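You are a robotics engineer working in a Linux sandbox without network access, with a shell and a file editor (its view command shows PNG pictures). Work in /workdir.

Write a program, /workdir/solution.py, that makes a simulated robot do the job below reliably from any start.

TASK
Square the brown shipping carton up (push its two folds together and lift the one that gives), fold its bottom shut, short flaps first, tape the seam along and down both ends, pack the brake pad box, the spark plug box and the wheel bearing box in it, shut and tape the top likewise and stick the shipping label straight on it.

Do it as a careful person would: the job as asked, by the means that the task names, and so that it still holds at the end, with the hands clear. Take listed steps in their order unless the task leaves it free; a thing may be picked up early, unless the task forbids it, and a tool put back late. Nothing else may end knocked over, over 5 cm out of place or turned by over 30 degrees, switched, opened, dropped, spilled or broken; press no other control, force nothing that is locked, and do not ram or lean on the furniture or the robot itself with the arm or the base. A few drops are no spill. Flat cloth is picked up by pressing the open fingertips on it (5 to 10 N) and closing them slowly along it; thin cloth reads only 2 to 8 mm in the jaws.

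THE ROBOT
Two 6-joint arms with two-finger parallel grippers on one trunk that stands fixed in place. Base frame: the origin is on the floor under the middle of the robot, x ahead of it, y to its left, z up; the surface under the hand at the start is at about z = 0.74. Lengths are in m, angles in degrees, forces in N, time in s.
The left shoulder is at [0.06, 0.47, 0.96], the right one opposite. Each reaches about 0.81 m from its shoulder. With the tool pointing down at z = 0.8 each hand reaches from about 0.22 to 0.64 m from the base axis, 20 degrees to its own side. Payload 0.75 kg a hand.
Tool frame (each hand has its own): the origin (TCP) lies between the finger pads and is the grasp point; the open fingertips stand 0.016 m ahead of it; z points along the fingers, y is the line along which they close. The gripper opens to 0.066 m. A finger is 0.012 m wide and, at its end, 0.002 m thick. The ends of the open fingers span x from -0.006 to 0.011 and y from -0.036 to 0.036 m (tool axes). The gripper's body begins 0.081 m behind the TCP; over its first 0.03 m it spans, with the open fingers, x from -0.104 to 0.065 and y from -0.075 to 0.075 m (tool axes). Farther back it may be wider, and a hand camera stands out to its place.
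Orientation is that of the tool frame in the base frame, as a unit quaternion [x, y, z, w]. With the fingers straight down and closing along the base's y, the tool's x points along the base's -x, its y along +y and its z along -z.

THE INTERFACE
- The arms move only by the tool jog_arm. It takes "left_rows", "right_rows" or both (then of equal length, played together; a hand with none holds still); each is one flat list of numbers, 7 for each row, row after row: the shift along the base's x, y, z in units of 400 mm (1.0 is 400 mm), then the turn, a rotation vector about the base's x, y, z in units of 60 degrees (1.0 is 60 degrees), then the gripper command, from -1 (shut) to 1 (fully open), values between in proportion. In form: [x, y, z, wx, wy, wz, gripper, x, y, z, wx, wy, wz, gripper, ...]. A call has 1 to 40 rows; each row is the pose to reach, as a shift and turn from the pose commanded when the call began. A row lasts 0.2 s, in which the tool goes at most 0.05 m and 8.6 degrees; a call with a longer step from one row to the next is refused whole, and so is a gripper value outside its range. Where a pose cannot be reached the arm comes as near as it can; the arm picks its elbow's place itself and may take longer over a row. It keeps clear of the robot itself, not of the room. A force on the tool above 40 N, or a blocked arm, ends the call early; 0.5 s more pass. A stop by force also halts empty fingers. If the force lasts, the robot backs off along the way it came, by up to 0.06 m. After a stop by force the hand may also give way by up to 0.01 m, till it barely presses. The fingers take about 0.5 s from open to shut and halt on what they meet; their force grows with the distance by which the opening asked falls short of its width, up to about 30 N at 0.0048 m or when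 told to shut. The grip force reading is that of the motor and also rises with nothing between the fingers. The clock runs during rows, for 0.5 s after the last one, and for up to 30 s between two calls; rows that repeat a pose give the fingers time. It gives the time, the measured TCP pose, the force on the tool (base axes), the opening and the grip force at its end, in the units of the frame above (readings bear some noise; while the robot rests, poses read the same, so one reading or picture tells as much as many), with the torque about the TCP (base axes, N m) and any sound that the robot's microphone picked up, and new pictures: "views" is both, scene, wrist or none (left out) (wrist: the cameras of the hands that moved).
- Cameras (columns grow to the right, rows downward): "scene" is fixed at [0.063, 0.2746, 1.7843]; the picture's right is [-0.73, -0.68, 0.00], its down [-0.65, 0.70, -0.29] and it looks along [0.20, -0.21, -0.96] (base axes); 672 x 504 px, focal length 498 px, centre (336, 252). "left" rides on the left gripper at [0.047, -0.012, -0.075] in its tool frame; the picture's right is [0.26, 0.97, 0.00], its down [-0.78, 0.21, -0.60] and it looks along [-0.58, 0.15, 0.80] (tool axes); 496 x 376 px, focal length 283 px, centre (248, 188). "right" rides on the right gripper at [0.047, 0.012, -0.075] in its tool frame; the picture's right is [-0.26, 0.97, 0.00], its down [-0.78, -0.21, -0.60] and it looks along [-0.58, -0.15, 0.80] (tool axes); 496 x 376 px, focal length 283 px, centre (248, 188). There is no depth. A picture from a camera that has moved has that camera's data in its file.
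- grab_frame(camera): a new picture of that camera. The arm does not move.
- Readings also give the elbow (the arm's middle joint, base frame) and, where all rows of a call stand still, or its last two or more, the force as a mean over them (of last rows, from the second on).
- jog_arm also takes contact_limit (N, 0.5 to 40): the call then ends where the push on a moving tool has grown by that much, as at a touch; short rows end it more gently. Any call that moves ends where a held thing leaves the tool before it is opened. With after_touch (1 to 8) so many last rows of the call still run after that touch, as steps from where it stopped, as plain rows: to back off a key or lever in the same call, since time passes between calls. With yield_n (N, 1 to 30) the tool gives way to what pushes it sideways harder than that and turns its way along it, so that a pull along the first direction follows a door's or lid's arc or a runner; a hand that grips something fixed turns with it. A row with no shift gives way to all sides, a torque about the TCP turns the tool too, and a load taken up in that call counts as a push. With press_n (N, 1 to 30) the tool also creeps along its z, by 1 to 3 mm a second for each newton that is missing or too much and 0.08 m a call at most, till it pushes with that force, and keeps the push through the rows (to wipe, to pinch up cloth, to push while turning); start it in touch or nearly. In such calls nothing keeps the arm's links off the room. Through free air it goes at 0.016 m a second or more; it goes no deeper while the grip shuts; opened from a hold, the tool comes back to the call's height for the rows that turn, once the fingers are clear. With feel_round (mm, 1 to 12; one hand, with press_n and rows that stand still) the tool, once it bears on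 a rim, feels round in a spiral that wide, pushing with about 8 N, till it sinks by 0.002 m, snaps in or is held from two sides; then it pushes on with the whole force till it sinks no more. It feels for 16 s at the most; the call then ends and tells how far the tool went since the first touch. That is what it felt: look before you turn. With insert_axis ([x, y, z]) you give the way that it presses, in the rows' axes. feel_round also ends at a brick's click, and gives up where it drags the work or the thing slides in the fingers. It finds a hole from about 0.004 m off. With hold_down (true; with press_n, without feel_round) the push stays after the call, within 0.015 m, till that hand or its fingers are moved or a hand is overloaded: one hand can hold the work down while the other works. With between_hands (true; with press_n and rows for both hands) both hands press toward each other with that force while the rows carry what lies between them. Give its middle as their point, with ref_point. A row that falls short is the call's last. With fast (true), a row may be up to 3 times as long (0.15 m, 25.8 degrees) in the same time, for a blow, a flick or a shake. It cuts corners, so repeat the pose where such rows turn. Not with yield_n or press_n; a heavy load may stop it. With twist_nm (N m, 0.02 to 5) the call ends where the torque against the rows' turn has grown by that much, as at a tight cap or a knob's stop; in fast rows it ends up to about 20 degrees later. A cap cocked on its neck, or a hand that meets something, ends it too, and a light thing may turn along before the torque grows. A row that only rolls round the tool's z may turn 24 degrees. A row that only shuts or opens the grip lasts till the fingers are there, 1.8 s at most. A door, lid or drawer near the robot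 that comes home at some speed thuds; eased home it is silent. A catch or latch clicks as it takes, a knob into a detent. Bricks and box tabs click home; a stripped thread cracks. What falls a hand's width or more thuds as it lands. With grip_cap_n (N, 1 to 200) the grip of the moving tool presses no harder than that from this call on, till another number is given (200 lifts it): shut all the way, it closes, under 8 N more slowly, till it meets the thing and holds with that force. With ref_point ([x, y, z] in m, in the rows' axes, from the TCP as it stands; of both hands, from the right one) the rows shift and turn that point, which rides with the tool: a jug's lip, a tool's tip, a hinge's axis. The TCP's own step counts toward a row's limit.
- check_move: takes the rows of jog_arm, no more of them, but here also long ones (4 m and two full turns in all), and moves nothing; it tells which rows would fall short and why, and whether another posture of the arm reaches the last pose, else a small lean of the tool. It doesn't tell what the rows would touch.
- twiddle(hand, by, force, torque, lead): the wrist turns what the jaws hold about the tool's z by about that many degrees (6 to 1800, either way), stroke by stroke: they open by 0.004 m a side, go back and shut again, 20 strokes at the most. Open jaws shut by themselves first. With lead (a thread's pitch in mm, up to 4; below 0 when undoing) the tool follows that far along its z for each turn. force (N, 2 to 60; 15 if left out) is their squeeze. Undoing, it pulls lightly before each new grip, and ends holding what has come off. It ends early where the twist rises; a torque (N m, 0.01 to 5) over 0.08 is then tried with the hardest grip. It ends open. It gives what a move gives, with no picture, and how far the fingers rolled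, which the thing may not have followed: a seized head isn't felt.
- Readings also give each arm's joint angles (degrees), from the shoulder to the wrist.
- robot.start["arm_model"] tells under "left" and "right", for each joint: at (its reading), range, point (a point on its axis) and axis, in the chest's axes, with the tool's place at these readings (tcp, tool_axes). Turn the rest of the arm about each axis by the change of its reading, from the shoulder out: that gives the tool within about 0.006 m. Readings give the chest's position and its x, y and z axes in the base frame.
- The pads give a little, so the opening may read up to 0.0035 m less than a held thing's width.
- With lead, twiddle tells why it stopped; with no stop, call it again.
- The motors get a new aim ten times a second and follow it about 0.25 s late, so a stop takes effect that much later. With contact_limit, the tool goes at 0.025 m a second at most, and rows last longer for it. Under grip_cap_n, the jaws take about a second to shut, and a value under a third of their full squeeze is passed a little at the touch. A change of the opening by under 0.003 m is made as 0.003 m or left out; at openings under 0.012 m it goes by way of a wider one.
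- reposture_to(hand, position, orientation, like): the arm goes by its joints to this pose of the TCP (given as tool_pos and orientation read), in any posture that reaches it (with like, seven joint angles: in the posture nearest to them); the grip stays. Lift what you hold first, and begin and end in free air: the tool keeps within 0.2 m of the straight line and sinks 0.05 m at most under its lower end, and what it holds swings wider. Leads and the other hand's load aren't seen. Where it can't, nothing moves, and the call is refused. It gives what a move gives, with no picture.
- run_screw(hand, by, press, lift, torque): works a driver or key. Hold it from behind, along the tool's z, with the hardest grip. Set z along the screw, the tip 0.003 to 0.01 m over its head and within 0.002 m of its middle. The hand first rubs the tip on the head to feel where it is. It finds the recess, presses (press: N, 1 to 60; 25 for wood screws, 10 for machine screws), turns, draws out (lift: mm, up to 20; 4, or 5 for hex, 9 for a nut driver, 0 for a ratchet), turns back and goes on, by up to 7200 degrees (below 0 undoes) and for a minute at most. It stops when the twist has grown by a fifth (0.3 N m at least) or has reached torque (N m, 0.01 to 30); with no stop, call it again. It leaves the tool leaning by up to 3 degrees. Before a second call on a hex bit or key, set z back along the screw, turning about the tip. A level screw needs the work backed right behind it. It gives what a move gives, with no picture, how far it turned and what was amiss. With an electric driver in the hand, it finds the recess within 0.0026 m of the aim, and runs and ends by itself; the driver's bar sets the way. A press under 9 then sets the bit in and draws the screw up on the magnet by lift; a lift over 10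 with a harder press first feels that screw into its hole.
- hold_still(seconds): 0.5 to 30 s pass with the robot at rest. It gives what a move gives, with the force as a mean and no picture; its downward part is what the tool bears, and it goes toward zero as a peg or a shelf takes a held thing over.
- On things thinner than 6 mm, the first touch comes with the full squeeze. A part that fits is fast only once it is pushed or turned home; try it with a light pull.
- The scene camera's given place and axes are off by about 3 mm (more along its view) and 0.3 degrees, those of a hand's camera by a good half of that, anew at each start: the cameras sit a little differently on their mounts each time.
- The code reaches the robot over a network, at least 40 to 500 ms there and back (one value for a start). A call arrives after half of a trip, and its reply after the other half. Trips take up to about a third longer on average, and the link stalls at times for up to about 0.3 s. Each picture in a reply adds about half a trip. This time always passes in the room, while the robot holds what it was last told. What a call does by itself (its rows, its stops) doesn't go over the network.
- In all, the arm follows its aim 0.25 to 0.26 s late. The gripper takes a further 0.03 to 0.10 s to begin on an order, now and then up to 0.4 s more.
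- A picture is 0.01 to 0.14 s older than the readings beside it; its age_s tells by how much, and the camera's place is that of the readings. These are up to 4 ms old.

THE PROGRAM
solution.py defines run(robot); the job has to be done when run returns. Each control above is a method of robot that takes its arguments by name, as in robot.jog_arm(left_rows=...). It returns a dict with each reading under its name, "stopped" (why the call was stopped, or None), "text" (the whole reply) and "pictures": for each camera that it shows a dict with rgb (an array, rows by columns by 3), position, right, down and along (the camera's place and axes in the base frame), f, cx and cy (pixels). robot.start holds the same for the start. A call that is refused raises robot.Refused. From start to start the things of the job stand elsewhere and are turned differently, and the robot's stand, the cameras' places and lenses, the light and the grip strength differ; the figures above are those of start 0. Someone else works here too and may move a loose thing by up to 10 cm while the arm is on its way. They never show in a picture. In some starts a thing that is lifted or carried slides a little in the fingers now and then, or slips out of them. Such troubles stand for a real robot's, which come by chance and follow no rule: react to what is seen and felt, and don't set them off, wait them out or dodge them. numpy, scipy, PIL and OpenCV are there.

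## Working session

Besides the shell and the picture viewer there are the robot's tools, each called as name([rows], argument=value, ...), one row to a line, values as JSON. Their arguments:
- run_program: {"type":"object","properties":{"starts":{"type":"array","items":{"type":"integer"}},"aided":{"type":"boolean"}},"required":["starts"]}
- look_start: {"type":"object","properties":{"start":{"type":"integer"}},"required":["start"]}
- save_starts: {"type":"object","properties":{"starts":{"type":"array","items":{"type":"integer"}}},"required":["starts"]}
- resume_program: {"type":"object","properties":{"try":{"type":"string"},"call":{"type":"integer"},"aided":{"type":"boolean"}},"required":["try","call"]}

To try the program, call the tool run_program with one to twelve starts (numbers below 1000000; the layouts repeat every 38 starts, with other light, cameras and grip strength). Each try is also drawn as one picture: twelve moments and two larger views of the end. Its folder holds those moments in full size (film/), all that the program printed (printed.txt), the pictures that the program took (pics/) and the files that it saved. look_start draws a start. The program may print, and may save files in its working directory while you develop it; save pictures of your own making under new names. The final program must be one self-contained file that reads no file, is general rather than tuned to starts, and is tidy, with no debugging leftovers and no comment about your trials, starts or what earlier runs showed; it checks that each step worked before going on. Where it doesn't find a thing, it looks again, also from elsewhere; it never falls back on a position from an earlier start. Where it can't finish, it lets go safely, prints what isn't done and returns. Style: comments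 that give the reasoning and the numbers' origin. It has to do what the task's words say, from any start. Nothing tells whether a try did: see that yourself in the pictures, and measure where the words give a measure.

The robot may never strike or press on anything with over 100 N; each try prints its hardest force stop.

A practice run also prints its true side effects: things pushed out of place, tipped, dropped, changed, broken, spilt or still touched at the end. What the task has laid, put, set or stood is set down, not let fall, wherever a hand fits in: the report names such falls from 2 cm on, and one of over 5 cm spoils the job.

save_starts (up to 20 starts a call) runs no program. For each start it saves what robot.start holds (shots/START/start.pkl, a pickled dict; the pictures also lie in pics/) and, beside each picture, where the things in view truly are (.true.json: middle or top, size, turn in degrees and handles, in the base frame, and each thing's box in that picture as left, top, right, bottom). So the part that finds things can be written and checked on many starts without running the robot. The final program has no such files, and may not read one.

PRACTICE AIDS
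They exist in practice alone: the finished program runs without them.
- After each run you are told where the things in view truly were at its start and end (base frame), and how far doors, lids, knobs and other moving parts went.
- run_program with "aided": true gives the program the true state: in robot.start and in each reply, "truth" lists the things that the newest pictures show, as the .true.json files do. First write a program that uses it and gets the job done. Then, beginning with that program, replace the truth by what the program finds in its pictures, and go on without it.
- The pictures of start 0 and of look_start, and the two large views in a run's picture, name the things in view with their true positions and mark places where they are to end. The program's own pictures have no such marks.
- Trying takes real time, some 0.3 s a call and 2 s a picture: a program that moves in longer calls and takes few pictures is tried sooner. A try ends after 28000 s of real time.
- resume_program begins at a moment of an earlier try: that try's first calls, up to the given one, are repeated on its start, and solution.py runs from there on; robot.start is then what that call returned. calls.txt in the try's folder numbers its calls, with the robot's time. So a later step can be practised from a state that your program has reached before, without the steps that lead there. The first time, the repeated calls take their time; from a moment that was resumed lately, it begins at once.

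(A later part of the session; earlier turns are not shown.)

```bash
cd /workdir; cat src/p3_eyes.py
```

```text
# ------------------------------------------------------------------ seeing

# Colours as the logarithms of red over green, blue over green and green, less those of the green
# table. That takes out the light and each camera's cast. Read off pictures of the things.
TONES = {'table': [(0, 0, 0), (0, 0, -0.8)], 'card': [(0.43, -0.08, -0.15), (0.42, -0.06, -0.8)], 'tape': [(0.63, -0.36, -0.3)],
         'red': [(1.15, 0.14, -0.8), (0.7, 0.2, -0.2)], 'yellow': [(0.36, -0.95, 0.3), (0.28, -0.5, 0.2)],
         'blue': [(-0.3, 0.8, -0.5), (0.0, 0.55, -0.1)], 'white': [(0.21, 0.24, 0.5)], 'dark': [(0.2, 0.28, -0.8)]}
TAPE_COLOURS = ['tape', 'yellow', 'red']       # from near by, its gloss and its shadows differ that much
BOX_COLOURS = {'brake pad box': 'red', 'spark plug box': 'yellow', 'wheel bearing box': 'blue'}


class View:
    """A picture, sorted by colour, with its camera. Where it shows too little of the table,
    some points on the card have to be given."""

    def __init__(self, picture, card=None):
        self.eye = np.array(picture['position'], float)
        self.axes = np.array([picture[k] for k in ('right', 'down', 'along')], float)
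        self.focal, self.middle = picture['f'], np.array([picture['cx'], picture['cy']]) - 0.5
        logs = np.log(cv2.GaussianBlur(np.asarray(picture['rgb'], np.float32), (0, 0), 0.7) + 4)
        tone = np.dstack([logs[..., 0] - logs[..., 1], logs[..., 2] - logs[..., 1], logs[..., 1]])
        if card is None:
            sample = tone[::4, ::4].reshape(-1, 3)
            sample = sample[sample[:, 2] > 3.6]
            green = sample[:, 0] + 0.5 * sample[:, 1] + 0.5 * np.abs(sample[:, 1] - sample[:, 0] + 0.16)
            table = np.median(sample[green < np.percentile(green, 12)], axis=0)
            for _ in range(2):
                table = np.median(sample[np.linalg.norm(sample[:, :2] - table[:2], axis=1) < 0.12], axis=0)
        else:
            table = np.median([self.sample(tone[..., k], card) for k in range(3)], axis=1) - TONES['card'][0]
        self.tone = tone - table
        self.rgb = np.asarray(picture['rgb'])  # DEBUG
        self.unlike = {name: np.min([np.linalg.norm((self.tone - t) * [1, 1, 0.25], axis=2) for t in tones], axis=0)
                       for name, tones in TONES.items()}

    def mask(self, *names):
        """For each pixel, from 0 to 1, how far it has one of these colours rather than another."""
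        own = np.min([self.unlike[n] for n in names], axis=0)
        other = np.min([d for n, d in self.unlike.items() if n not in names], axis=0)
        return np.clip(0.5 + (other - own) / 0.3, 0, 1).astype(np.float32)

    def pixels(self, points):
        seen = (points - self.eye) @ self.axes.T
        return self.middle + self.focal * seen[..., :2] / np.maximum(seen[..., 2:], 0.01)

    def sample(self, mask, points):
        return lookup(mask, self.pixels(points))

    def plan(self, mask, spot, along, across, height):
        """The mask as seen from straight above, on a grid of distances from a spot."""
        return self.sample(mask, spot(0, 0, height) + np.multiply.outer(along, spot.u)[:, None] + np.multiply.outer(across, spot.v))

    def search(self, parts, turns):
        """The spot at which a thing matches best, and how well, from 0 to 1. Each part is a mask,
        the height at which it lies, and a function that tells whether a place is on it or in the
        margin round it (1 and -1)."""
        step, origin = 0.005, Spot((0, 0), 0)
        xs, ys = np.arange(0.1, 0.85, step), np.arange(-0.7, 0.7, step)
        plans = [self.plan(mask, origin, xs, ys, height) for mask, height, _ in parts]
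        x, y = np.mgrid[-56:57, -56:57] * step
        best = -np.inf, None
        for yaw in turns:
            score = 0
            for plan, (_, _, shape) in zip(plans, parts):
                kernel = shape(x * cos(yaw) + y * sin(yaw), y * cos(yaw) - x * sin(yaw))
                kernel = (kernel > 0) / np.sum(kernel > 0) - (kernel < 0) / max(np.sum(kernel < 0), 1)
                score = score + cv2.filter2D(plan, -1, kernel, borderType=cv2.BORDER_CONSTANT) / len(parts)
            i, j = np.unravel_index(score.argmax(), score.shape)
            best = max(best, (score[i, j], Spot((xs[i], ys[j]), yaw)), key=lambda b: b[0])
        return best[::-1]

    def cover(self, bodies):
        """The pixels that convex bodies cover. Each body is given by its corners."""
        cover = np.zeros(self.tone.shape[:2], np.float32)
        for body in bodies:
            cv2.fillConvexPoly(cover, cv2.convexHull(np.int32(np.clip(self.pixels(body), -2000, 2000) * 16)), 1, shift=4)
        return cover

    def overlay(self, mask, bodies, guess, spread):
        """Shift the figures of bodies(*figures) till these cover as much of the mask, and as little
        else, as they can. This finds a large thing from far off. Gives the figures and their merit."""
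        gain, count = mask - 0.5, len(guess)
        found = optimize.minimize(lambda change: -np.vdot(self.cover(bodies(*(guess + change * spread))), gain), np.zeros(count),
                                  method='Nelder-Mead', options={'initial_simplex': np.eye(count + 1, count, -1), 'xatol': 0.05, 'fatol': 20})
        return guess + found.x * spread, -found.fun

    def outline(self, bodies):
        """Points on the outer outline of convex bodies: the two corners that a point lies between,
        how far along, and the outward normal in the picture."""
        rows, first = [], 0
        for body in bodies:
            seen = self.pixels(body)
            hull = cv2.convexHull(seen.astype(np.float32), returnPoints=False)[:, 0]
            for a, b in zip(hull, np.roll(hull, 1)):
                run = seen[b] - seen[a]
                count = min(int(np.linalg.norm(run) / 2.5), 40)
                for share in (np.arange(count) + 0.5) / max(count, 1):
                    normal = unit([run[1], -run[0]])
                    normal *= np.sign(normal @ (seen[a] - seen.mean(axis=0)))
                    rows.append((first + a, first + b, share, *normal, *(seen[a] + share * run + 2 * normal)))
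            first += len(body)
        rows = np.array(rows).reshape(-1, 7)
        cover = np.uint8(self.cover(bodies))
        cv2.drawContours(cover, cv2.findContours(cover, cv2.RETR_EXTERNAL, cv2.CHAIN_APPROX_SIMPLE)[0], -1, 1, cv2.FILLED)
        rows = rows[lookup(1.0 - cover, rows[:, 5:]) > 0.5]
        return rows[:, 0].astype(int), rows[:, 1].astype(int), rows[:, 2:3], rows[:, 3:5]

    def fit(self, mask, bodies, guess, spread, reach):
        """Shift the figures of bodies(*figures) till the outline lies on the mask's edges. Spread is
        how far each figure may be off; reach, in m, how far edges are sought at first. Gives the
        figures and the share of the outline that was found where it should be."""
        figures, change = np.array(guess, float), np.zeros(len(guess))
        scale = self.focal / np.linalg.norm(np.vstack(bodies(*figures)).mean(axis=0) - self.eye)
        for window in np.geomspace(max(reach * scale, 3), 2.5, 6):
            a, b, share, normals = self.outline(bodies(*figures))
            if len(a) < 10:
                return figures, 0.0

            def places(figures):
                points = np.vstack(bodies(*figures))
                return self.pixels(points[a] + share * (points[b] - points[a]))

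            edges, strength = nearest_edges(mask, places(figures), normals, window)

            def misses(change):
                return np.r_[((places(guess + change * spread) - edges) * normals).sum(axis=1)[strength > 0.4], change]

            change = optimize.least_squares(misses, change, loss='cauchy', f_scale=window / 3, max_nfev=8).x
            figures = guess + change * spread
        return figures, np.sum(np.abs(misses(change)[:-len(change)]) < 2.2) / len(a)

    def best_lines(self, images, lines, reach, play=0):
        """The lines along which these images are greatest, up to reach pixels beside those between
        pairs of points. They shift together, give or take play. Gives for each its pair of points,
        a pixel on it, its normal, and the image's mean there."""
        seen, offsets = self.pixels(np.array(lines)), np.arange(-reach, reach + 1.0)[:, None]
        sideways = offsets * unit((seen[:, 1] - seen[:, 0]).sum(axis=0)[::-1] * [1, -1])
        scores = [np.mean([lookup(image, (start + sideways)[:, None] * (1 - f) + (end + sideways) * f) for f in np.linspace(0, 1, 50)], axis=0)
                  for image, (start, end) in zip(images, seen)]
        together = sum(ndimage.maximum_filter(score, 2 * play + 1) for score in scores)
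        near = ndimage.maximum_filter(together == together.max(), 2 * play + 1)
        found = []
        for ends, (start, end), score in zip(lines, seen, scores):
            i, j = np.unravel_index(np.where(near, score, -1).argmax(), score.shape)
            found.append((ends, start + sideways[i], unit((end + sideways[j] - start - sideways[i])[::-1] * [1, -1]), score[i, j]))
        return found

    def settle_on(self, carton, top, ahead, taped):
        """Correct the pose of a camera that looks along the shut flaps (ahead: 1, back: -1), from the end
        of the carton and the dark line of the seam, or the tape's edges. Tells whether these were seen."""
        def falling(image, ends, outward):
            away = unit(np.diff(self.pixels(ends[0] + np.outer([0, 0.01], outward)), axis=0)[0])
            return -np.tensordot(away[::-1], np.gradient(cv2.GaussianBlur(image, (0, 0), 1.5)), 1)

        light = self.tone[..., 2].astype(np.float32)
        bare, card = (self.mask(*colours) * np.clip(2.5 * (light + 1.3), 0, 1) for colours in (['card'], ['card', *TAPE_COLOURS]))
        rim = np.array([carton(ahead * (HALF_LONG + 0.002), across, top) for across in (-0.055, 0.055)])
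        # Only the middle of the rim counts, for what lies behind it may seem to tilt it.
        lines = [(rim.mean(axis=0)[None], *self.best_lines([falling(card if ahead > 0 else bare, rim, Z)], [rim], 40)[0][1:])]
        if taped:
            orange, inside = np.clip(self.tone[..., 0] - self.tone[..., 1], 0.4, 1), cv2.erode(cv2.blur(card, (5, 5)), np.ones((9, 9)))
            edges = [np.array([carton(along, side * TAPE_WIDTH / 2, top) for along in ((-0.075, 0.05) if ahead > 0 else (-0.05, -0.105))])
                     for side in (-1, 1)]
            found = self.best_lines([falling(orange, edge, side * carton.v) * inside for edge, side in zip(edges, (-1, 1))], edges, 80, 12)
            clear, faint = sorted(found, key=lambda line: -line[3])     # one edge may be lost in the tape's gloss
            lines += [clear, faint] if faint[3] > 0.008 else [clear]
        else:
            seam = np.array([carton(along, 0, top) for along in (-0.05, 0.05)])
            groove = np.minimum(cv2.morphologyEx(light, cv2.MORPH_BLACKHAT, np.ones((13, 13))), 0.6) * cv2.blur(card, (21, 21))
            lines += self.best_lines([cv2.GaussianBlur(groove, (0, 0), 1)], [seam], 80)
        eye, axes, spread = self.eye, self.axes, np.array([0.008, 0.008, 0.003, 2, 2, 2])

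        def misses(figures):
            self.eye, self.axes = eye + figures[:3], turned(axes.T, figures[3:]).T
            return np.hstack([(self.pixels(ends) - pixel) @ normal / 1.5 for ends, pixel, normal, _ in lines] + [figures / spread])

        figures = optimize.least_squares(misses, np.zeros(6), x_scale=spread).x
        print('seam', np.round(figures[:3] * 1000), np.round(figures[3:], 1), np.round([l[3] for l in lines], 2), round(np.linalg.norm(misses(figures)), 1))  # DEBUG
        keep(self, [np.vstack([l[0], l[0] + 1e-4]) for l in lines])  # DEBUG
        seen = np.linalg.norm(misses(figures)) < 5 and all(line[3] > least for line, least in zip(lines, (0.025, 0.015 if taped else 0.12)))
        if not seen:
            self.eye, self.axes = eye, axes
        return seen

    def fit_pose(self, colours, bodies, point, rise):
        """How far these bodies have to shift, and to turn about a point, to match the picture, and how much
        of their outline fits. Their height may be off by about rise."""
        def moved(x, y, z, turn):
            return [point + [x, y, z] + (body - point) @ rot(Z, turn).T for body in bodies]

        mask, best = self.mask(*colours), (None, -1)
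        for first in [np.zeros(3)] + [0.022 * heading(a) for a in range(0, 360, 60)]:
            best = max(best, self.fit(mask, moved, (*first, 0), (0.03, 0.03, rise, 8), 0.02), key=lambda fit: fit[1])
            if best[1] > 0.78:
                break
        (x, y, z, turn), share = best
        print('close %.0f %.0f %.0f %.1f %.2f' % (1000 * x, 1000 * y, 1000 * z, turn, share)); keep(self, moved(x, y, z, turn))  # DEBUG
        return np.array([x, y, z]), turn, share * (math.hypot(x, y) < 0.05)


def lookup(image, pixels):
    return ndimage.map_coordinates(image, np.moveaxis(pixels[..., ::-1], -1, 0), order=1)


def nearest_edges(mask, pixels, normals, window):
    """Where the mask falls most steeply along each normal, within so many pixels, and by how much."""
    offsets = np.arange(-window - 2, window + 2.1, 0.25)
    profile = lookup(mask, pixels[:, None] + offsets[:, None] * normals[:, None])
    step = ndimage.correlate1d(profile, np.r_[np.linspace(0, 1, 8), 0, np.linspace(-1, 0, 8)] / 4, axis=1)[:, 8:-8]
    found = offsets[8:-8][(step - 0.25 * np.abs(offsets[8:-8]) / window).argmax(axis=1)]
    return pixels + found[:, None] * normals, step.max(axis=1)


def oblong(length, width, margin, along=0.0, across=0.0):
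    def shape(x, y):
        beyond = np.maximum(np.abs(x - along) - length / 2, np.abs(y - across) - width / 2)
        return 2 * (beyond < 0) - 1 * (beyond < margin)
    return shape


def ring(inner, outer):
    def shape(x, y):
        radius = np.hypot(x - GUN_HUB[0], y - GUN_HUB[1])
        return 1 * ((radius >= inner) & (radius < outer))
    return shape


def cuboid(spot, length, width, foot, top):
    return spot.placed(corners([-length / 2, length / 2], [-width / 2, width / 2], [foot, top]))


def lying_bodies(x, y, yaw, corner):
    """The carton on its side. The spot is the middle of the wall that lies on the table."""
    spot, rise = Spot((x, y), yaw), 2 * HALF_WIDE * (cos(corner) * X + sin(corner) * Z)
    base = corners([-HALF_LONG, HALF_LONG], [-FLAT_DEPTH, FLAT_DEPTH], [TABLE + BOARD])
    base[:, 0] += np.sign(base[:, 0]) * max(BOARD * sin(corner), 0.001)
    return [spot.placed(np.vstack([base - BOARD * sin(corner) * Z, base + rise + BOARD * sin(corner) * Z]))]


def carton_bodies(spot, corner, hinge, short, long):
    """The four walls down to the table, and the upper flaps at their angles from upright."""
    side, end = spot.u, heading(spot.yaw + corner)
    bodies = []
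    for out, half, run, length, angle, top in ((side, HALF_LONG, end, HALF_WIDE, short, hinge - BOARD),
                                               (end, HALF_WIDE, side, HALF_LONG, long, hinge)):
        for sign in (-1, 1):
            crease = spot(0, 0, top) + sign * (half + BOARD) * out + np.outer([-1, 1], (length + 0.002) * run)
            bodies += [np.vstack([crease, crease + (TABLE - top) * Z]),
                       np.vstack([crease, crease + FLAP * (cos(angle) * Z - sin(angle) * sign * out)])]
    return bodies + [np.vstack(bodies[::2])] * (hinge == UPRIGHT)       # with its bottom shut, the table doesn't show inside


def gun_bodies(x, y, yaw, rise=0.0):
    """The red parts of the gun: its handle and the hub of its roll."""
    spot = Spot((x, y), yaw)
    hub = np.array([spot(GUN_HUB[0] + HUB_RADIUS * cos(a), GUN_HUB[1] + HUB_RADIUS * sin(a), 0.796) for a in range(0, 360, 20)])
    return [cuboid(spot.moved(-0.089, -0.017), 0.128, 0.022, GUN_MIDDLE - 0.014, GUN_MIDDLE + 0.014) + rise * Z, hub + rise * Z]


def tape_bodies():
    """The roll, the tape that runs from it, and the roller, in the gun's axes from its grip."""
    def drum(centre, radius):
        return np.array([np.r_[centre[:2], z] + radius * heading(a) for a in range(0, 360, 15) for z in (-TAPE_WIDTH / 2, TAPE_WIDTH / 2)])

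    roller = drum(GUN_ROLLER, ROLLER_RADIUS)
    return [body - GUN_GRIP for body in (drum(GUN_HUB, ROLL_RADIUS), np.vstack([roller, drum(GUN_HUB + 0.05 * heading(45)[:2], 0.005)]))]


def find_lying(view):
    """The carton on its side, the angle between its walls, and how much of its outline fits.
    Leaning right over, it would look as it does when flat, so the angle is bounded."""
    card, fits = view.mask('card'), []
    for corner in (10, 50, 90):
        rise, run = 2 * HALF_WIDE * sin(corner), 2 * HALF_WIDE * cos(corner)
        shape = oblong(2 * HALF_LONG + run, 2 * FLAT_DEPTH, 0.025, run / 2)
        spot, _ = view.search([(card, TABLE + BOARD + rise / 2, shape)], range(-132, -47, 12))
        fits.append(view.overlay(card, lambda x, y, yaw, corner: lying_bodies(x, y, yaw, np.clip(corner, 2, 125)),
                                 (*spot.centre[:2], spot.yaw, corner), (0.03, 0.03, 8, 15)))
    x, y, yaw, corner = max(fits, key=lambda fit: fit[1])[0]
    corner = np.clip(corner, 2, 125)
    (x, y, yaw, corner), share = view.fit(card, lying_bodies, (x, y, yaw, corner), (0.01, 0.01, 4, 1 + corner / 15), 0.012)
    keep(view, lying_bodies(x, y, yaw, corner))  # DEBUG
    return Spot((x, y), yaw), max(corner, 2), share


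def find_errors(shots, carton):
    """The joints' errors that explain pictures of the flat carton from the hands, how far it lies from
    where the scene camera shows it, and the share of its outline that fits. A shot is an arm, its
    joint angles and its view."""
    left, under, over, right = ((along, TABLE + BOARD + height) for along, height in
                                ((-HALF_LONG, 0), (HALF_LONG, 0), (2 * HALF_WIDE - HALF_LONG, 0.006), (2 * HALF_WIDE + HALF_LONG, 0.006)))
    boards = [np.vstack([corners([along], [-depth, depth], [height, height + thickness]) for along, height in hinges])
              for *hinges, depth, thickness in ((left, under, FLAT_DEPTH, -BOARD), (under, right, FLAT_DEPTH - BOARD, -BOARD),
                                                (left, over, FLAT_DEPTH - BOARD, BOARD), (over, right, FLAT_DEPTH, BOARD))]
    cameras = [(view.eye, view.axes) for _, _, view in shots]
    masks = [np.maximum(view.mask('card'), 0.5 * view.mask('dark')) for _, _, view in shots]     # the fingers make no edges
    spread = np.r_[JOINT_ERRORS, JOINT_ERRORS, 0.006, 0.006, 0.4]

    def apply(figures):
        for (arm, joints, view), camera in zip(shots, cameras):
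            view.eye, view.axes = arm.carried(*camera, joints, figures[:6] if arm.side > 0 else figures[6:12])
        return carton.moved(*figures[12:])

    def misses(change):
        spot = apply(change * spread)
        return np.hstack([((view.pixels(spot.placed(points)) - edges) * normals).sum(axis=1) for view, points, edges, normals in seen] + [4 * change])

    change = np.zeros(len(spread))
    for window in (50, 30, 15, 8, 5, 4):
        spot, seen, sought = apply(change * spread), [], 0
        for (_, _, view), mask in zip(shots, masks):
            a, b, share, normals = view.outline([spot.placed(board) for board in boards])
            points = np.vstack(boards)[a] * (1 - share) + np.vstack(boards)[b] * share
            edges, strength = nearest_edges(mask, view.pixels(spot.placed(points)), normals, window)
            seen.append((view, *(values[strength > 0.55] for values in (points, edges, normals))))
            sought += len(points)
        change = optimize.least_squares(misses, change, loss='soft_l1', f_scale=window / 4, max_nfev=6).x
    errors = change * spread
    return errors[:12].reshape(2, 6), apply(errors).centre - carton.centre, np.sum(np.abs(misses(change)) < 3) / sought


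def find_standing(view, near, hinge, flaps):
    """The standing carton, the angle between its walls, and how much of its outline fits."""
    card, best = view.mask('card', 'tape'), (None, None, -1)

    def bodies(x, y, yaw, corner, long):
        return carton_bodies(Spot((x, y), yaw), corner, hinge, flaps[0], long)

    for along, across, turn in [(0, 0, 0), (0, 0, -20), (0, 0, 20), (0.05, 0, 0), (-0.05, 0, 0), (0, 0.05, 0), (0, -0.05, 0), (0, 0, -45), (0, 0, 45), (0, 0, 90)]:
        start = near.moved(along, across, turn)
        (x, y, yaw, corner, _), share = view.fit(card, bodies, (*start.centre[:2], start.yaw, 90, flaps[1]), (0.04, 0.04, 15, 12, 3), 0.04)
        best = max(best, (Spot((x, y), yaw), corner, share), key=lambda b: b[2])
        if best[2] > 0.8:
            break
    return best


def find_on_end(view, near):
    """The carton standing on an end wall, with its open top facing away from the robot.
    Standing otherwise, it would seem to be longer."""
    def bodies(x, y, yaw, shear, longer):
        spot = Spot((x, y), yaw)
        body = cuboid(spot.moved(longer / 2), WALL + FLAP + BOARD + longer, 2 * (HALF_WIDE + BOARD), TABLE, TABLE + 2 * (HALF_LONG + BOARD))
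        return [body + shear * np.outer(body[:, 2] - TABLE - HALF_LONG, spot.v)]

    starts = [near.moved(along, 0, 12) for along in (0.03, -0.02, 0.08)]
    figures, share = max((view.fit(view.mask('card', 'tape'), bodies, (*start.centre[:2], start.yaw, 0, 0), (0.04, 0.04, 15, 0.05, 0.004), 0.04)
                          for start in starts), key=lambda fit: fit[1])
    keep(view, bodies(*figures)); print('on end', np.round(figures, 3), share)  # DEBUG
    return Spot(figures[:2], figures[2]), share * (figures[4] < 0.01)


def taped(view, spot, start, end, height):
    """Whether tape shows along the middle of a thing's top, between these distances."""
    band = spot.placed(corners(np.linspace(start, end, 50), np.linspace(-0.008, 0.008, 5), [height]))
    print('strip', np.mean(view.sample(view.mask('tape'), band) > 0.5))  # DEBUG
    return np.mean(view.sample(view.mask('tape'), band) > 0.5) > 0.85


def find_swing(view, grip, gun):
    """By how many degrees the hanging gun has swung in the jaws from these axes, how far its grip is
    off, and how much of its outline fits. Its weight cocks it in the jaws by 3 degrees."""
    def bodies(swing, down=0.0, aside=0.0):
        return [grip + gun @ [down, 0, aside] + body @ (gun @ rot(Y, swing) @ rot(Z, -3)).T for body in tape_bodies()]

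    mask = view.mask(*TAPE_COLOURS)
    swing = max(range(-20, 21, 2), key=lambda swing: np.vdot(view.cover(bodies(swing)), mask - 0.5))
    (swing, down, aside), share = view.fit(mask, bodies, (swing, 0, 0), (4, 0.005, 0.005), 0.012)
    keep(view, bodies(swing, down, aside)); print('swing %.0f %.0f %.0f %.2f' % (swing, 1000 * down, 1000 * aside, share))  # DEBUG
    return swing, gun @ [down + 0.002, 0, aside], share        # the roller's underside is lost in shade


def find_roller(view, carton, place):
    """The roller of the raked gun, seen from the front, and how well it matches: a patch of tape,
    the bare black rubber over it, and the tape that comes from the roll over that."""
    across, up = np.meshgrid(np.arange(-70, 71), np.arange(-50, 61), indexing='ij')       # in mm
    points = place + 0.008 * carton.u + 0.001 * (across[..., None] * carton.v + up[..., None] * Z)
    front, best = view.sample(view.mask('card', *TAPE_COLOURS), points), (-1, place)
    a, b = np.mgrid[-40:41, -40:41]
    for slope in range(-15, 16, 3):
        x, y = np.abs(a * cos(slope) + b * sin(slope)), b * cos(slope) - a * sin(slope)
        on = [(x < 24) & (np.abs(y) < 6.5), (x < 12) & (np.abs(y - 23) < 4)]
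        off = [(x < 22) & (np.abs(y - 12) < 4.5), (np.abs(x - 28) < 4) & (np.abs(y - 3) < 3)]
        score = cv2.filter2D(front, -1, (sum(m / m.sum() for m in on) - sum(m / m.sum() for m in off)) / 2, borderType=cv2.BORDER_CONSTANT)
        i, j = np.unravel_index(score.argmax(), score.shape)
        best = max(best, (score[i, j], points[i, j] - 0.008 * carton.u), key=lambda b: b[0])
    return best[::-1]


def find_gun(view):
    red = view.mask('red')
    spot, match = view.search([(red, GUN_MIDDLE + 0.01, oblong(0.128, 0.026, 0.015, -0.089, -0.017)), (red, 0.796, ring(0, 0.035)),
                               (view.mask('tape'), 0.796, ring(0.041, 0.055))], range(-180, 180, 8))
    (x, y, yaw), share = view.fit(red, gun_bodies, (*spot.centre[:2], spot.yaw), (0.02, 0.02, 10), 0.012)
    return Spot((x, y), yaw), share * (match > 0.4)


def find_box(view, name):
    length, width, height = BOXES[name]
    own, printed = view.mask(BOX_COLOURS[name]), view.mask(BOX_COLOURS[name], 'white')
    spot, match = view.search([(own, TABLE + height, oblong(length, width, 0)), (printed, TABLE + height, oblong(length, width, 0.015)),
                               (view.mask('table'), TABLE + height, lambda x, y: 1 * (oblong(length, width, 0.02)(x, y) < 0))],
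                              range(-90, 90, 10))
    (x, y, yaw), share = view.fit(printed, lambda x, y, yaw: [cuboid(Spot((x, y), yaw), length, width, TABLE, TABLE + height)],
                                  (*spot.centre[:2], spot.yaw), (0.02, 0.02, 15), 0.012)
    return Spot((x, y), yaw), share * (match > 0.4)


def find_label(view):
    """Its yaw points from the end that stands out over the feeder to the other."""
    top, white = TABLE + FEEDER[2], view.mask('white')
    spot, match = view.search([(white, top, oblong(*LABEL, 0.02)), (view.mask('dark', 'white'), top, oblong(*FEEDER[:2], 0.03, FEEDER_BEHIND))],
                              range(-180, 180, 8))
    (x, y, yaw), share = view.fit(white, lambda x, y, yaw: [cuboid(Spot((x, y), yaw), *LABEL, top, top)],
                                  (*spot.centre[:2], spot.yaw), (0.02, 0.02, 10), 0.012)
    return Spot((x, y), yaw), share * (match > 0.4)


def find_stuck_label(view, near, top):
    (x, y, yaw), share = view.fit(view.mask('white'), lambda x, y, yaw: [cuboid(Spot((x, y), yaw), *LABEL, top, top)],
                                  (*near.centre[:2], near.yaw), (0.03, 0.03, 15), 0.03)
    return Spot((x, y), yaw), share


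def find_thing(view, name):
    return find_gun(view) if name == 'gun' else find_label(view) if name == 'label' else find_box(view, name)


def find_table_edge(view):
    """The table's front edge runs along y."""
    xs = np.arange(0.1, 0.45, 0.002)
    green = view.plan(view.mask('table'), Spot((0, 0), 0), xs, np.arange(-0.55, 0.55, 0.005), TABLE).mean(axis=1)
    return xs[3 + (green[6:] - green[:-6]).argmax()]
```

```bash
cd /workdir; cat src/p2_things.py; cat src/dbg.py src/dbg_eyes.py dev/full.py src/mk.sh src/final.sh dev/lib.py
```

```text
# ------------------------------------------------------------------ the things

# The carton, measured in pictures: half the distances between its hinges, the height of its
# walls, the depth of its flaps and the thickness of its board.
HALF_LONG, HALF_WIDE, WALL, FLAP, BOARD = 0.120, 0.085, 0.101, 0.086, 0.004
# Heights of the long flaps' hinges while it stands on its open top flaps, and on its shut bottom.
BOTTOM_UP, UPRIGHT = TABLE + FLAP + WALL + 0.0005, TABLE + WALL + 0.002
FLOOR = TABLE + 2 * BOARD
BOXES = {'brake pad box': (0.082, 0.052, 0.030), 'spark plug box': (0.088, 0.044, 0.024),
         'wheel bearing box': (0.054, 0.054, 0.024)}
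FLAT_SPAN, FLAT_DEPTH = HALF_LONG + HALF_WIDE, WALL / 2 + FLAP     # half its size while it lies flat
LABEL, FEEDER, FEEDER_BEHIND = (0.114, 0.076), (0.118, 0.120, 0.075), 0.026
# The tape gun lies on its side plate. Its frame: x from the handle to the head, z up.
GUN_MIDDLE = TABLE + 0.029
GUN_GRIP, GUN_ROLLER, GUN_WEIGHT = np.array([-0.042, -0.017, -0.005]), np.array([0.1415, -0.0485, 0]), 3.3
GUN_HUB, HUB_RADIUS, ROLL_RADIUS, ROLLER_RADIUS, TAPE_WIDTH = np.array([0.037, 0.008]), 0.037, 0.055, 0.012, 0.048


class Spot:
    """Where a thing stands: its middle and the azimuth of its length. Called with distances
    along it and across it and a height, it gives that point."""

    def __init__(self, centre, yaw):
        self.centre, self.yaw = np.array([centre[0], centre[1], 0.0]), yaw
        self.u, self.v, self.axes = heading(yaw), heading(yaw + 90), rot(Z, yaw)

    def __call__(self, along, across, height):
        return self.centre + along * self.u + across * self.v + height * Z

    def __repr__(self):  # DEBUG
        return f'({self.centre[0]:.4f},{self.centre[1]:.4f},{self.yaw:.1f})'  # DEBUG

    def placed(self, points):
        return self.centre + points @ self.axes.T

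    def moved(self, along, across=0.0, turn=0.0):
        return Spot(self(along, across, 0), self.yaw + turn)

    def toward(self, other, share):
        return Spot(self.centre + share * (other.centre - self.centre), self.yaw + share * (other.yaw - self.yaw))

    def facing(self, yaw, period=180):
        """The same place, named by that one of its equal turns which is nearest to yaw."""
        return Spot(self.centre, yaw + wrap(self.yaw - yaw, period))


def on_flap(carton, out, hinge, angle, radius, gap=BOARD):
    """A point just outside the flap on the side toward out, and the flap's normal there.
    The angle counts inward from upright. The short flaps hinge one board lower."""
    short = abs(out @ carton.u) > 0.5
    normal = sin(angle) * Z + cos(angle) * out
    point = carton(0, 0, hinge - BOARD * short) + (HALF_LONG if short else HALF_WIDE) * out
    return point + radius * (cos(angle) * Z - sin(angle) * out) + gap * normal, normal


def corners(x, y, z):
    return np.array(np.meshgrid(x, y, z)).reshape(3, -1).T


# Points round the flat carton, from the middle of the long wall that lies on the table.
FLAT_RIM = np.vstack([corners(np.linspace(-1, 1, 21), [-1, 1], [0]), corners([-1, 1], np.linspace(-1, 1, 15), [0])]
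                     ) * [FLAT_SPAN, FLAT_DEPTH, 0] + [HALF_WIDE, 0, TABLE + 0.005]


def hand_shape(opening):
    """Points on the hand, in the tool frame: the tapering fingers, their rail, the motor and
    the two lumps beside it."""
    fingers = [corners([-0.006 - 0.25 * b, 0.002, 0.009 + 0.25 * b], np.outer([-1, 1], [opening / 2, opening / 2 + 0.003 + 0.42 * b]),
                       [TIP[2] - b]) for b in np.linspace(0, 0.07, 6)]
    return np.vstack(fingers + [corners([-0.025, 0, 0.025], np.linspace(-0.075, 0.075, 7), [-0.081, -0.106]),
                                corners([-0.104, -0.082, -0.06], [-0.021, 0.021], [-0.105, -0.135]),
                                corners([0.037, 0.062], [-0.025, 0, 0.025], [-0.065, -0.088]),
                                corners([-0.032, 0.032], [-0.032, 0.032], [-0.14, -0.18, -0.225])])


class Block:
    """A box-shaped obstacle that reaches down to the floor."""

    def __init__(self, spot, length, width, top):
        self.middle, self.axes, self.half = spot(0, 0, top / 2), spot.axes, np.array([length, width, top]) / 2

    def distance(self, points):
        """From the nearest of these points; below zero inside."""
        beyond = np.abs((points - self.middle) @ self.axes) - self.half
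        return (np.linalg.norm(np.maximum(beyond, 0), axis=-1) + np.minimum(beyond.max(axis=-1), 0)).min()


# The robot's own platform ends at x = 0.16 and z = 0.83, and the robot keeps its hands 21 mm off it.
PLATFORM = Block(Spot((-0.119, 0), 0), 0.6, 1.6, 0.845)


def blocks(name, spot):
    """The room that a thing takes up."""
    if name in BOXES:
        return [Block(spot, *BOXES[name][:2], TABLE + BOXES[name][2])]
    if name == 'label':
        return [Block(spot, *LABEL, TABLE + FEEDER[2]), Block(spot.moved(FEEDER_BEHIND), *FEEDER[:2], TABLE + FEEDER[2])]
    top = 2 * GUN_MIDDLE - TABLE
    return [Block(spot.moved(-0.089, -0.017), 0.128, 0.024, GUN_MIDDLE + 0.013), Block(spot.moved(0.12, -0.03), 0.07, 0.066, top)] + [
        Block(spot.moved(*GUN_HUB, turn), 0.104, 0.058, top) for turn in (0, 60, 120)]


def clearance(points, obstacles):
    return min(block.distance(points) for block in obstacles)


def hand_points(pos, axes, opening=OPEN, *_):
    return pos + hand_shape(opening) @ axes.T

# ---- debug helpers
import pickle, traceback
np.set_printoptions(linewidth=200, suppress=True, precision=4)
CLIPS = []; SHOTS = []; DATA = []
def clips():
    if CLIPS:
        c = max(CLIPS, key=lambda c: np.abs(c[1] - c[2]).max())
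        if np.abs(c[1] - c[2]).max() > 12: print('CLIP', len(CLIPS), c[0][0], c[1][3:].astype(int), c[2][3:].astype(int))
        CLIPS.clear()
HEARD = []
def remark(r):
    HEARD.extend(w[0] for w in re.findall(r'\w+', ' '.join(re.findall(r'heard: (.*)', r['text']))))
    rem = [l for l in r['text'].split('\n') if l and not l.startswith(('left_', 'right_', 'chest', 'time_s', 'left joints', 'right joints', 'stops so far', 'heard: rip', 'heard: snap'))]
    if rem: print('REMARK', r['time_s'], rem)
def short_names(r):
    return {t['name'].replace('brown shipping carton', 'C').replace(' flap', '').replace('bottom', 'bot').replace('C ', ''): t for t in r.get('truth', [])}
def truth(rig, cam='scene'):
    r = rig.robot.grab_frame(camera=cam); SHOTS.append((cam, np.asarray(r['pictures'][cam]['position']).tolist(), int(np.asarray(r['pictures'][cam]['rgb'], int).sum()), r.get('truth')))
    return short_names(r)
def corner(T):
    for k, f in (('left wall', 0), ('right wall', 0), ('back wall', 1)):
        if k in T: return 180 - T[k]['now'] if f else T[k]['now']
def state(rig, cam='scene', names=(), T=None):
    T = T or truth(rig, cam); c = T.get('C', {})
    print('  t', rig.time, 'ang', corner(T), c.get('centre'), 'yaw', c.get('yaw'), 'tilt', c.get('tilt'), {k: round(v['now']) for k, v in sorted(T.items()) if k.endswith(('top', 'bot')) and abs(v['now']) > 2},
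          [(k[:5], v.get('centre'), v.get('yaw'), v.get('tilt')) for k, v in T.items() if any(n in k for n in names)] or '')
    return T
def show(*arms):
    for a in arms: print(' ', a.name[0], 'lag', np.round(a.lag() * 1000).astype(int), 'F', np.round(a.force).astype(int), 'at', np.round(a.point(), 3), 'q', np.round(a.joints).astype(int), end='')
    print()
def resumed(rig):
    for a in rig.arms:
        if rig.robot.start[a.name + '_grasp_force'] > 8: a.grip = 0
def guarded(f):
    def run(robot):
        try: f(robot)
        except Exception: print(traceback.format_exc()[-900:])
        pickle.dump(SHOTS, open('truths.pkl', 'wb')); pickle.dump(DATA, open('data.pkl', 'wb')); print('\n' * 3 + ' ' * 3000)
    return run
_look = Rig.look
def look(self, camera='scene'):
    real, box = self.robot, []
    self.robot = type('R', (), {'grab_frame': staticmethod(lambda **k: box.append(real.grab_frame(**k)) or box[0])})
    try: p = _look(self, camera)
    finally: self.robot = real
    self.last = {**box[0], 'pictures': {camera: p}}; return p
Rig.look = look
def _check(self, what, cam='scene', *names):
    print('--', what, end=' '); show(*self.arms); state(self.rig, cam, names)
def _check_gun(self, what, top):
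    c, R = self.carton, self.right; T = truth(self.rig); g = T.get('red tape gun'); F = np.c_[c.u, c.v, Z]
    G = R.axes @ self.seat.T; I = lambda x: ' '.join('%d' % round(v) for v in x); true = ''
    mid = [np.array(T[k]['centre']) + 0.122 * c.u * np.sign((c.centre - T[k]['centre']) @ c.u) for k in ('left wall', 'right wall') if k in T]
    if mid: self.mid = mid[0] * [1, 1, 0]
    mid = getattr(self, 'mid', c.centre)
    if g:
        d = unit(np.array(g['centre']) - g['handles'][0]); z = G[:, 2] * [1, 1, 0]; z = unit(z) * sin(g.get('tilt', 90)) + Z * cos(g.get('tilt', 90)); z = unit(z - d * (z @ d)); Gt = np.c_[d, np.cross(z, d), z] @ rot(Z, -10.3)
        place = (g['centre'] + Gt @ GUN_ROLLER - mid - top * Z) @ F
        true = 'TRUE %s psi %.0f hv %.0f t%d' % (I(1000 * (g['centre'] + Gt @ GUN_ROLLER - mid - top * Z) @ F), math.degrees(math.atan2(Gt[:, 0] @ c.u, -Gt[2, 0])), 1000 * (g['handles'][0] - mid) @ c.v, g.get('tilt', 0))
    print('--', what if isinstance(what, str) else I(np.array(what) * [1000, 1000, 1, 1, 1, 1, 1000][:len(what)]), '| rol', I(1000 * (R.point() - c(0, 0, top)) @ F), '| F', I(R.force @ F), '|',
          true, ('box ' + I(1000 * (mid - c.centre) @ F[:, :2])) * isinstance(what, str), 'w%.1f' % (1000 * R.width), ''.join(HEARD), 'o', I(turn_between(R.aim[1], R.axes) @ F)); HEARD.clear()
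    DATA.append(dict(what=what, q=R.joints.copy(), read=(R.pos, R.axes), gun=g, push=R.push.copy(), seat=self.seat, yaw=c.yaw, w=R.width))
    return place if g else None
Job.check, Job.check_gun = _check, _check_gun
def face(d, o, a, b, w, h, px=0.0005):
    i, j = np.meshgrid(np.arange(w / px), np.arange(h / px)); P = o + i[..., None] * px * a + j[..., None] * px * b - d['position']
    z = P @ d['along']; return cv2.remap(np.ascontiguousarray(d['rgb']), (d['cx'] + d['f'] * (P @ d['right']) / z - 0.5).astype('f4'), (d['cy'] + d['f'] * (P @ d['down']) / z - 0.5).astype('f4'), cv2.INTER_CUBIC)
KEPT = [0]
def keep(view, bodies):
    im = cv2.resize(view.rgb[..., ::-1], None, fx=2, fy=2, interpolation=cv2.INTER_CUBIC); P = np.vstack(bodies); a, b, t, n = view.outline(bodies)
    for p in view.pixels(P[a] + t * (P[b] - P[a])): cv2.circle(im, (int(2 * p[0] + 1), int(2 * p[1] + 1)), 1, (255, 255, 0), -1)
    if im.shape[1] > 1000:
        c = np.clip(np.int32(2 * view.pixels(P.mean(0))), [248, 188], [im.shape[1] - 248, im.shape[0] - 188]); im = im[c[1] - 188:c[1] + 188, c[0] - 248:c[0] + 248]
    else: im = cv2.resize(im, None, fx=0.5, fy=0.5, interpolation=cv2.INTER_AREA)
    KEPT[0] += 1; cv2.imwrite('fit%02d.jpg' % KEPT[0], im)
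def _report(self, name, spot, share, corner_=None):
    T = short_names(self.rig.last); t = None; more = ''
    if name == 'carton':
        yaw = next((T[k]['yaw'] for k in ('C', 'inside') if k in T), None)
        for p, q in (('left wall', 'right wall'), ('C', 'back wall')):
            if p in T and q in T and yaw is not None: t = Spot((np.array(T[p]['centre']) + T[q]['centre']) / 2, yaw); break
        more = 'corner %.1f true %s' % (corner_, corner(T)) + ' ' + str({k: round(v['now']) for k, v in sorted(T.items()) if k.endswith(('top', 'bot')) and abs(v['now']) > 2})
    elif name == 'lying':
        more = 'corner %.1f true %s' % (corner_, corner(T))
        if 'C' in T: t = Spot(T['C']['centre'], T['C']['yaw'])
    else:
        k = {'gun': 'red tape gun', 'label': 'shipping label'}.get(name, name)
        if k in T: t = Spot(T[k]['centre'], T[k]['yaw'] + 90 * (name == 'label'))
    print('SEE', name[:6], spot, '%.2f' % share, '' if t is None else 'err %.0f %.0f %.0f' % (*(1000 * (spot.centre - t.centre)[:2]), wrap(spot.yaw - t.yaw, 90)), more)
def _show_tape(self, view):
    c, top = self.carton, self.hinge + BOARD; KEPT[0] += 1
    cv2.imwrite('fit%02d.jpg' % KEPT[0], face(self.rig.last['pictures']['scene'], c(-0.2, 0.15, top), c.u, -c.v, 0.3968, 0.3008, 0.0008)[..., ::-1])
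Job.report, Job.show_tape, Job.keep = _report, _show_tape, staticmethod(keep)
def do(job, first=0, last=99):
    for what, step in job.steps()[first:last]:
        print('=====', what, job.rig.time); step()
def _collect(self, along):
    DATA.append(dict(loaded=along, picture=self.rig.look('left'), carton=(*self.carton.centre[:2], self.carton.yaw), top=self.top, true=self.true, camera=(self.ahead.eye, self.ahead.axes),
                     grip=self.right.pos - self.off, gun=self.right.axes @ self.job.seat.T))
Strip.collect = _collect
run = guarded(run)
#!/bin/bash
# mk.sh main.py : debug build
cd /workdir/src; cat p1_arms.py dbg.py p2_things.py $(ls p3_*.py 2>/dev/null) p4_job.py dbg_eyes.py "$@" > ../solution.py; python -m py_compile ../solution.py
#!/bin/bash
# the final build: no debugging lines
cd /workdir/src; cat head.py p1_arms.py p2_things.py p3_eyes.py p4_job.py | grep -v '# DEBUG$' > ../solution.py; python -m py_compile ../solution.py
import sys, json, glob, os, pickle
import numpy as np, cv2
src = ''.join(open('/workdir/src/' + f).read() for f in ('p1_arms.py', 'dbg.py', 'p2_things.py', 'p3_eyes.py', 'p4_job.py', 'dbg_eyes.py'))
exec(compile(src, 'sol', 'exec'), globals())
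def pic(path):
    d = json.load(open(path[:-4] + '.json')); d = d.get('camera', d) if isinstance(d.get('camera'), dict) else d
    d['rgb'] = cv2.imread(path)[..., ::-1].copy()
    for k in ('position', 'right', 'down', 'along'): d[k] = np.array(d[k], float)
    return d
os.makedirs('/tmp/w', exist_ok=True); os.chdir('/tmp/w')
```

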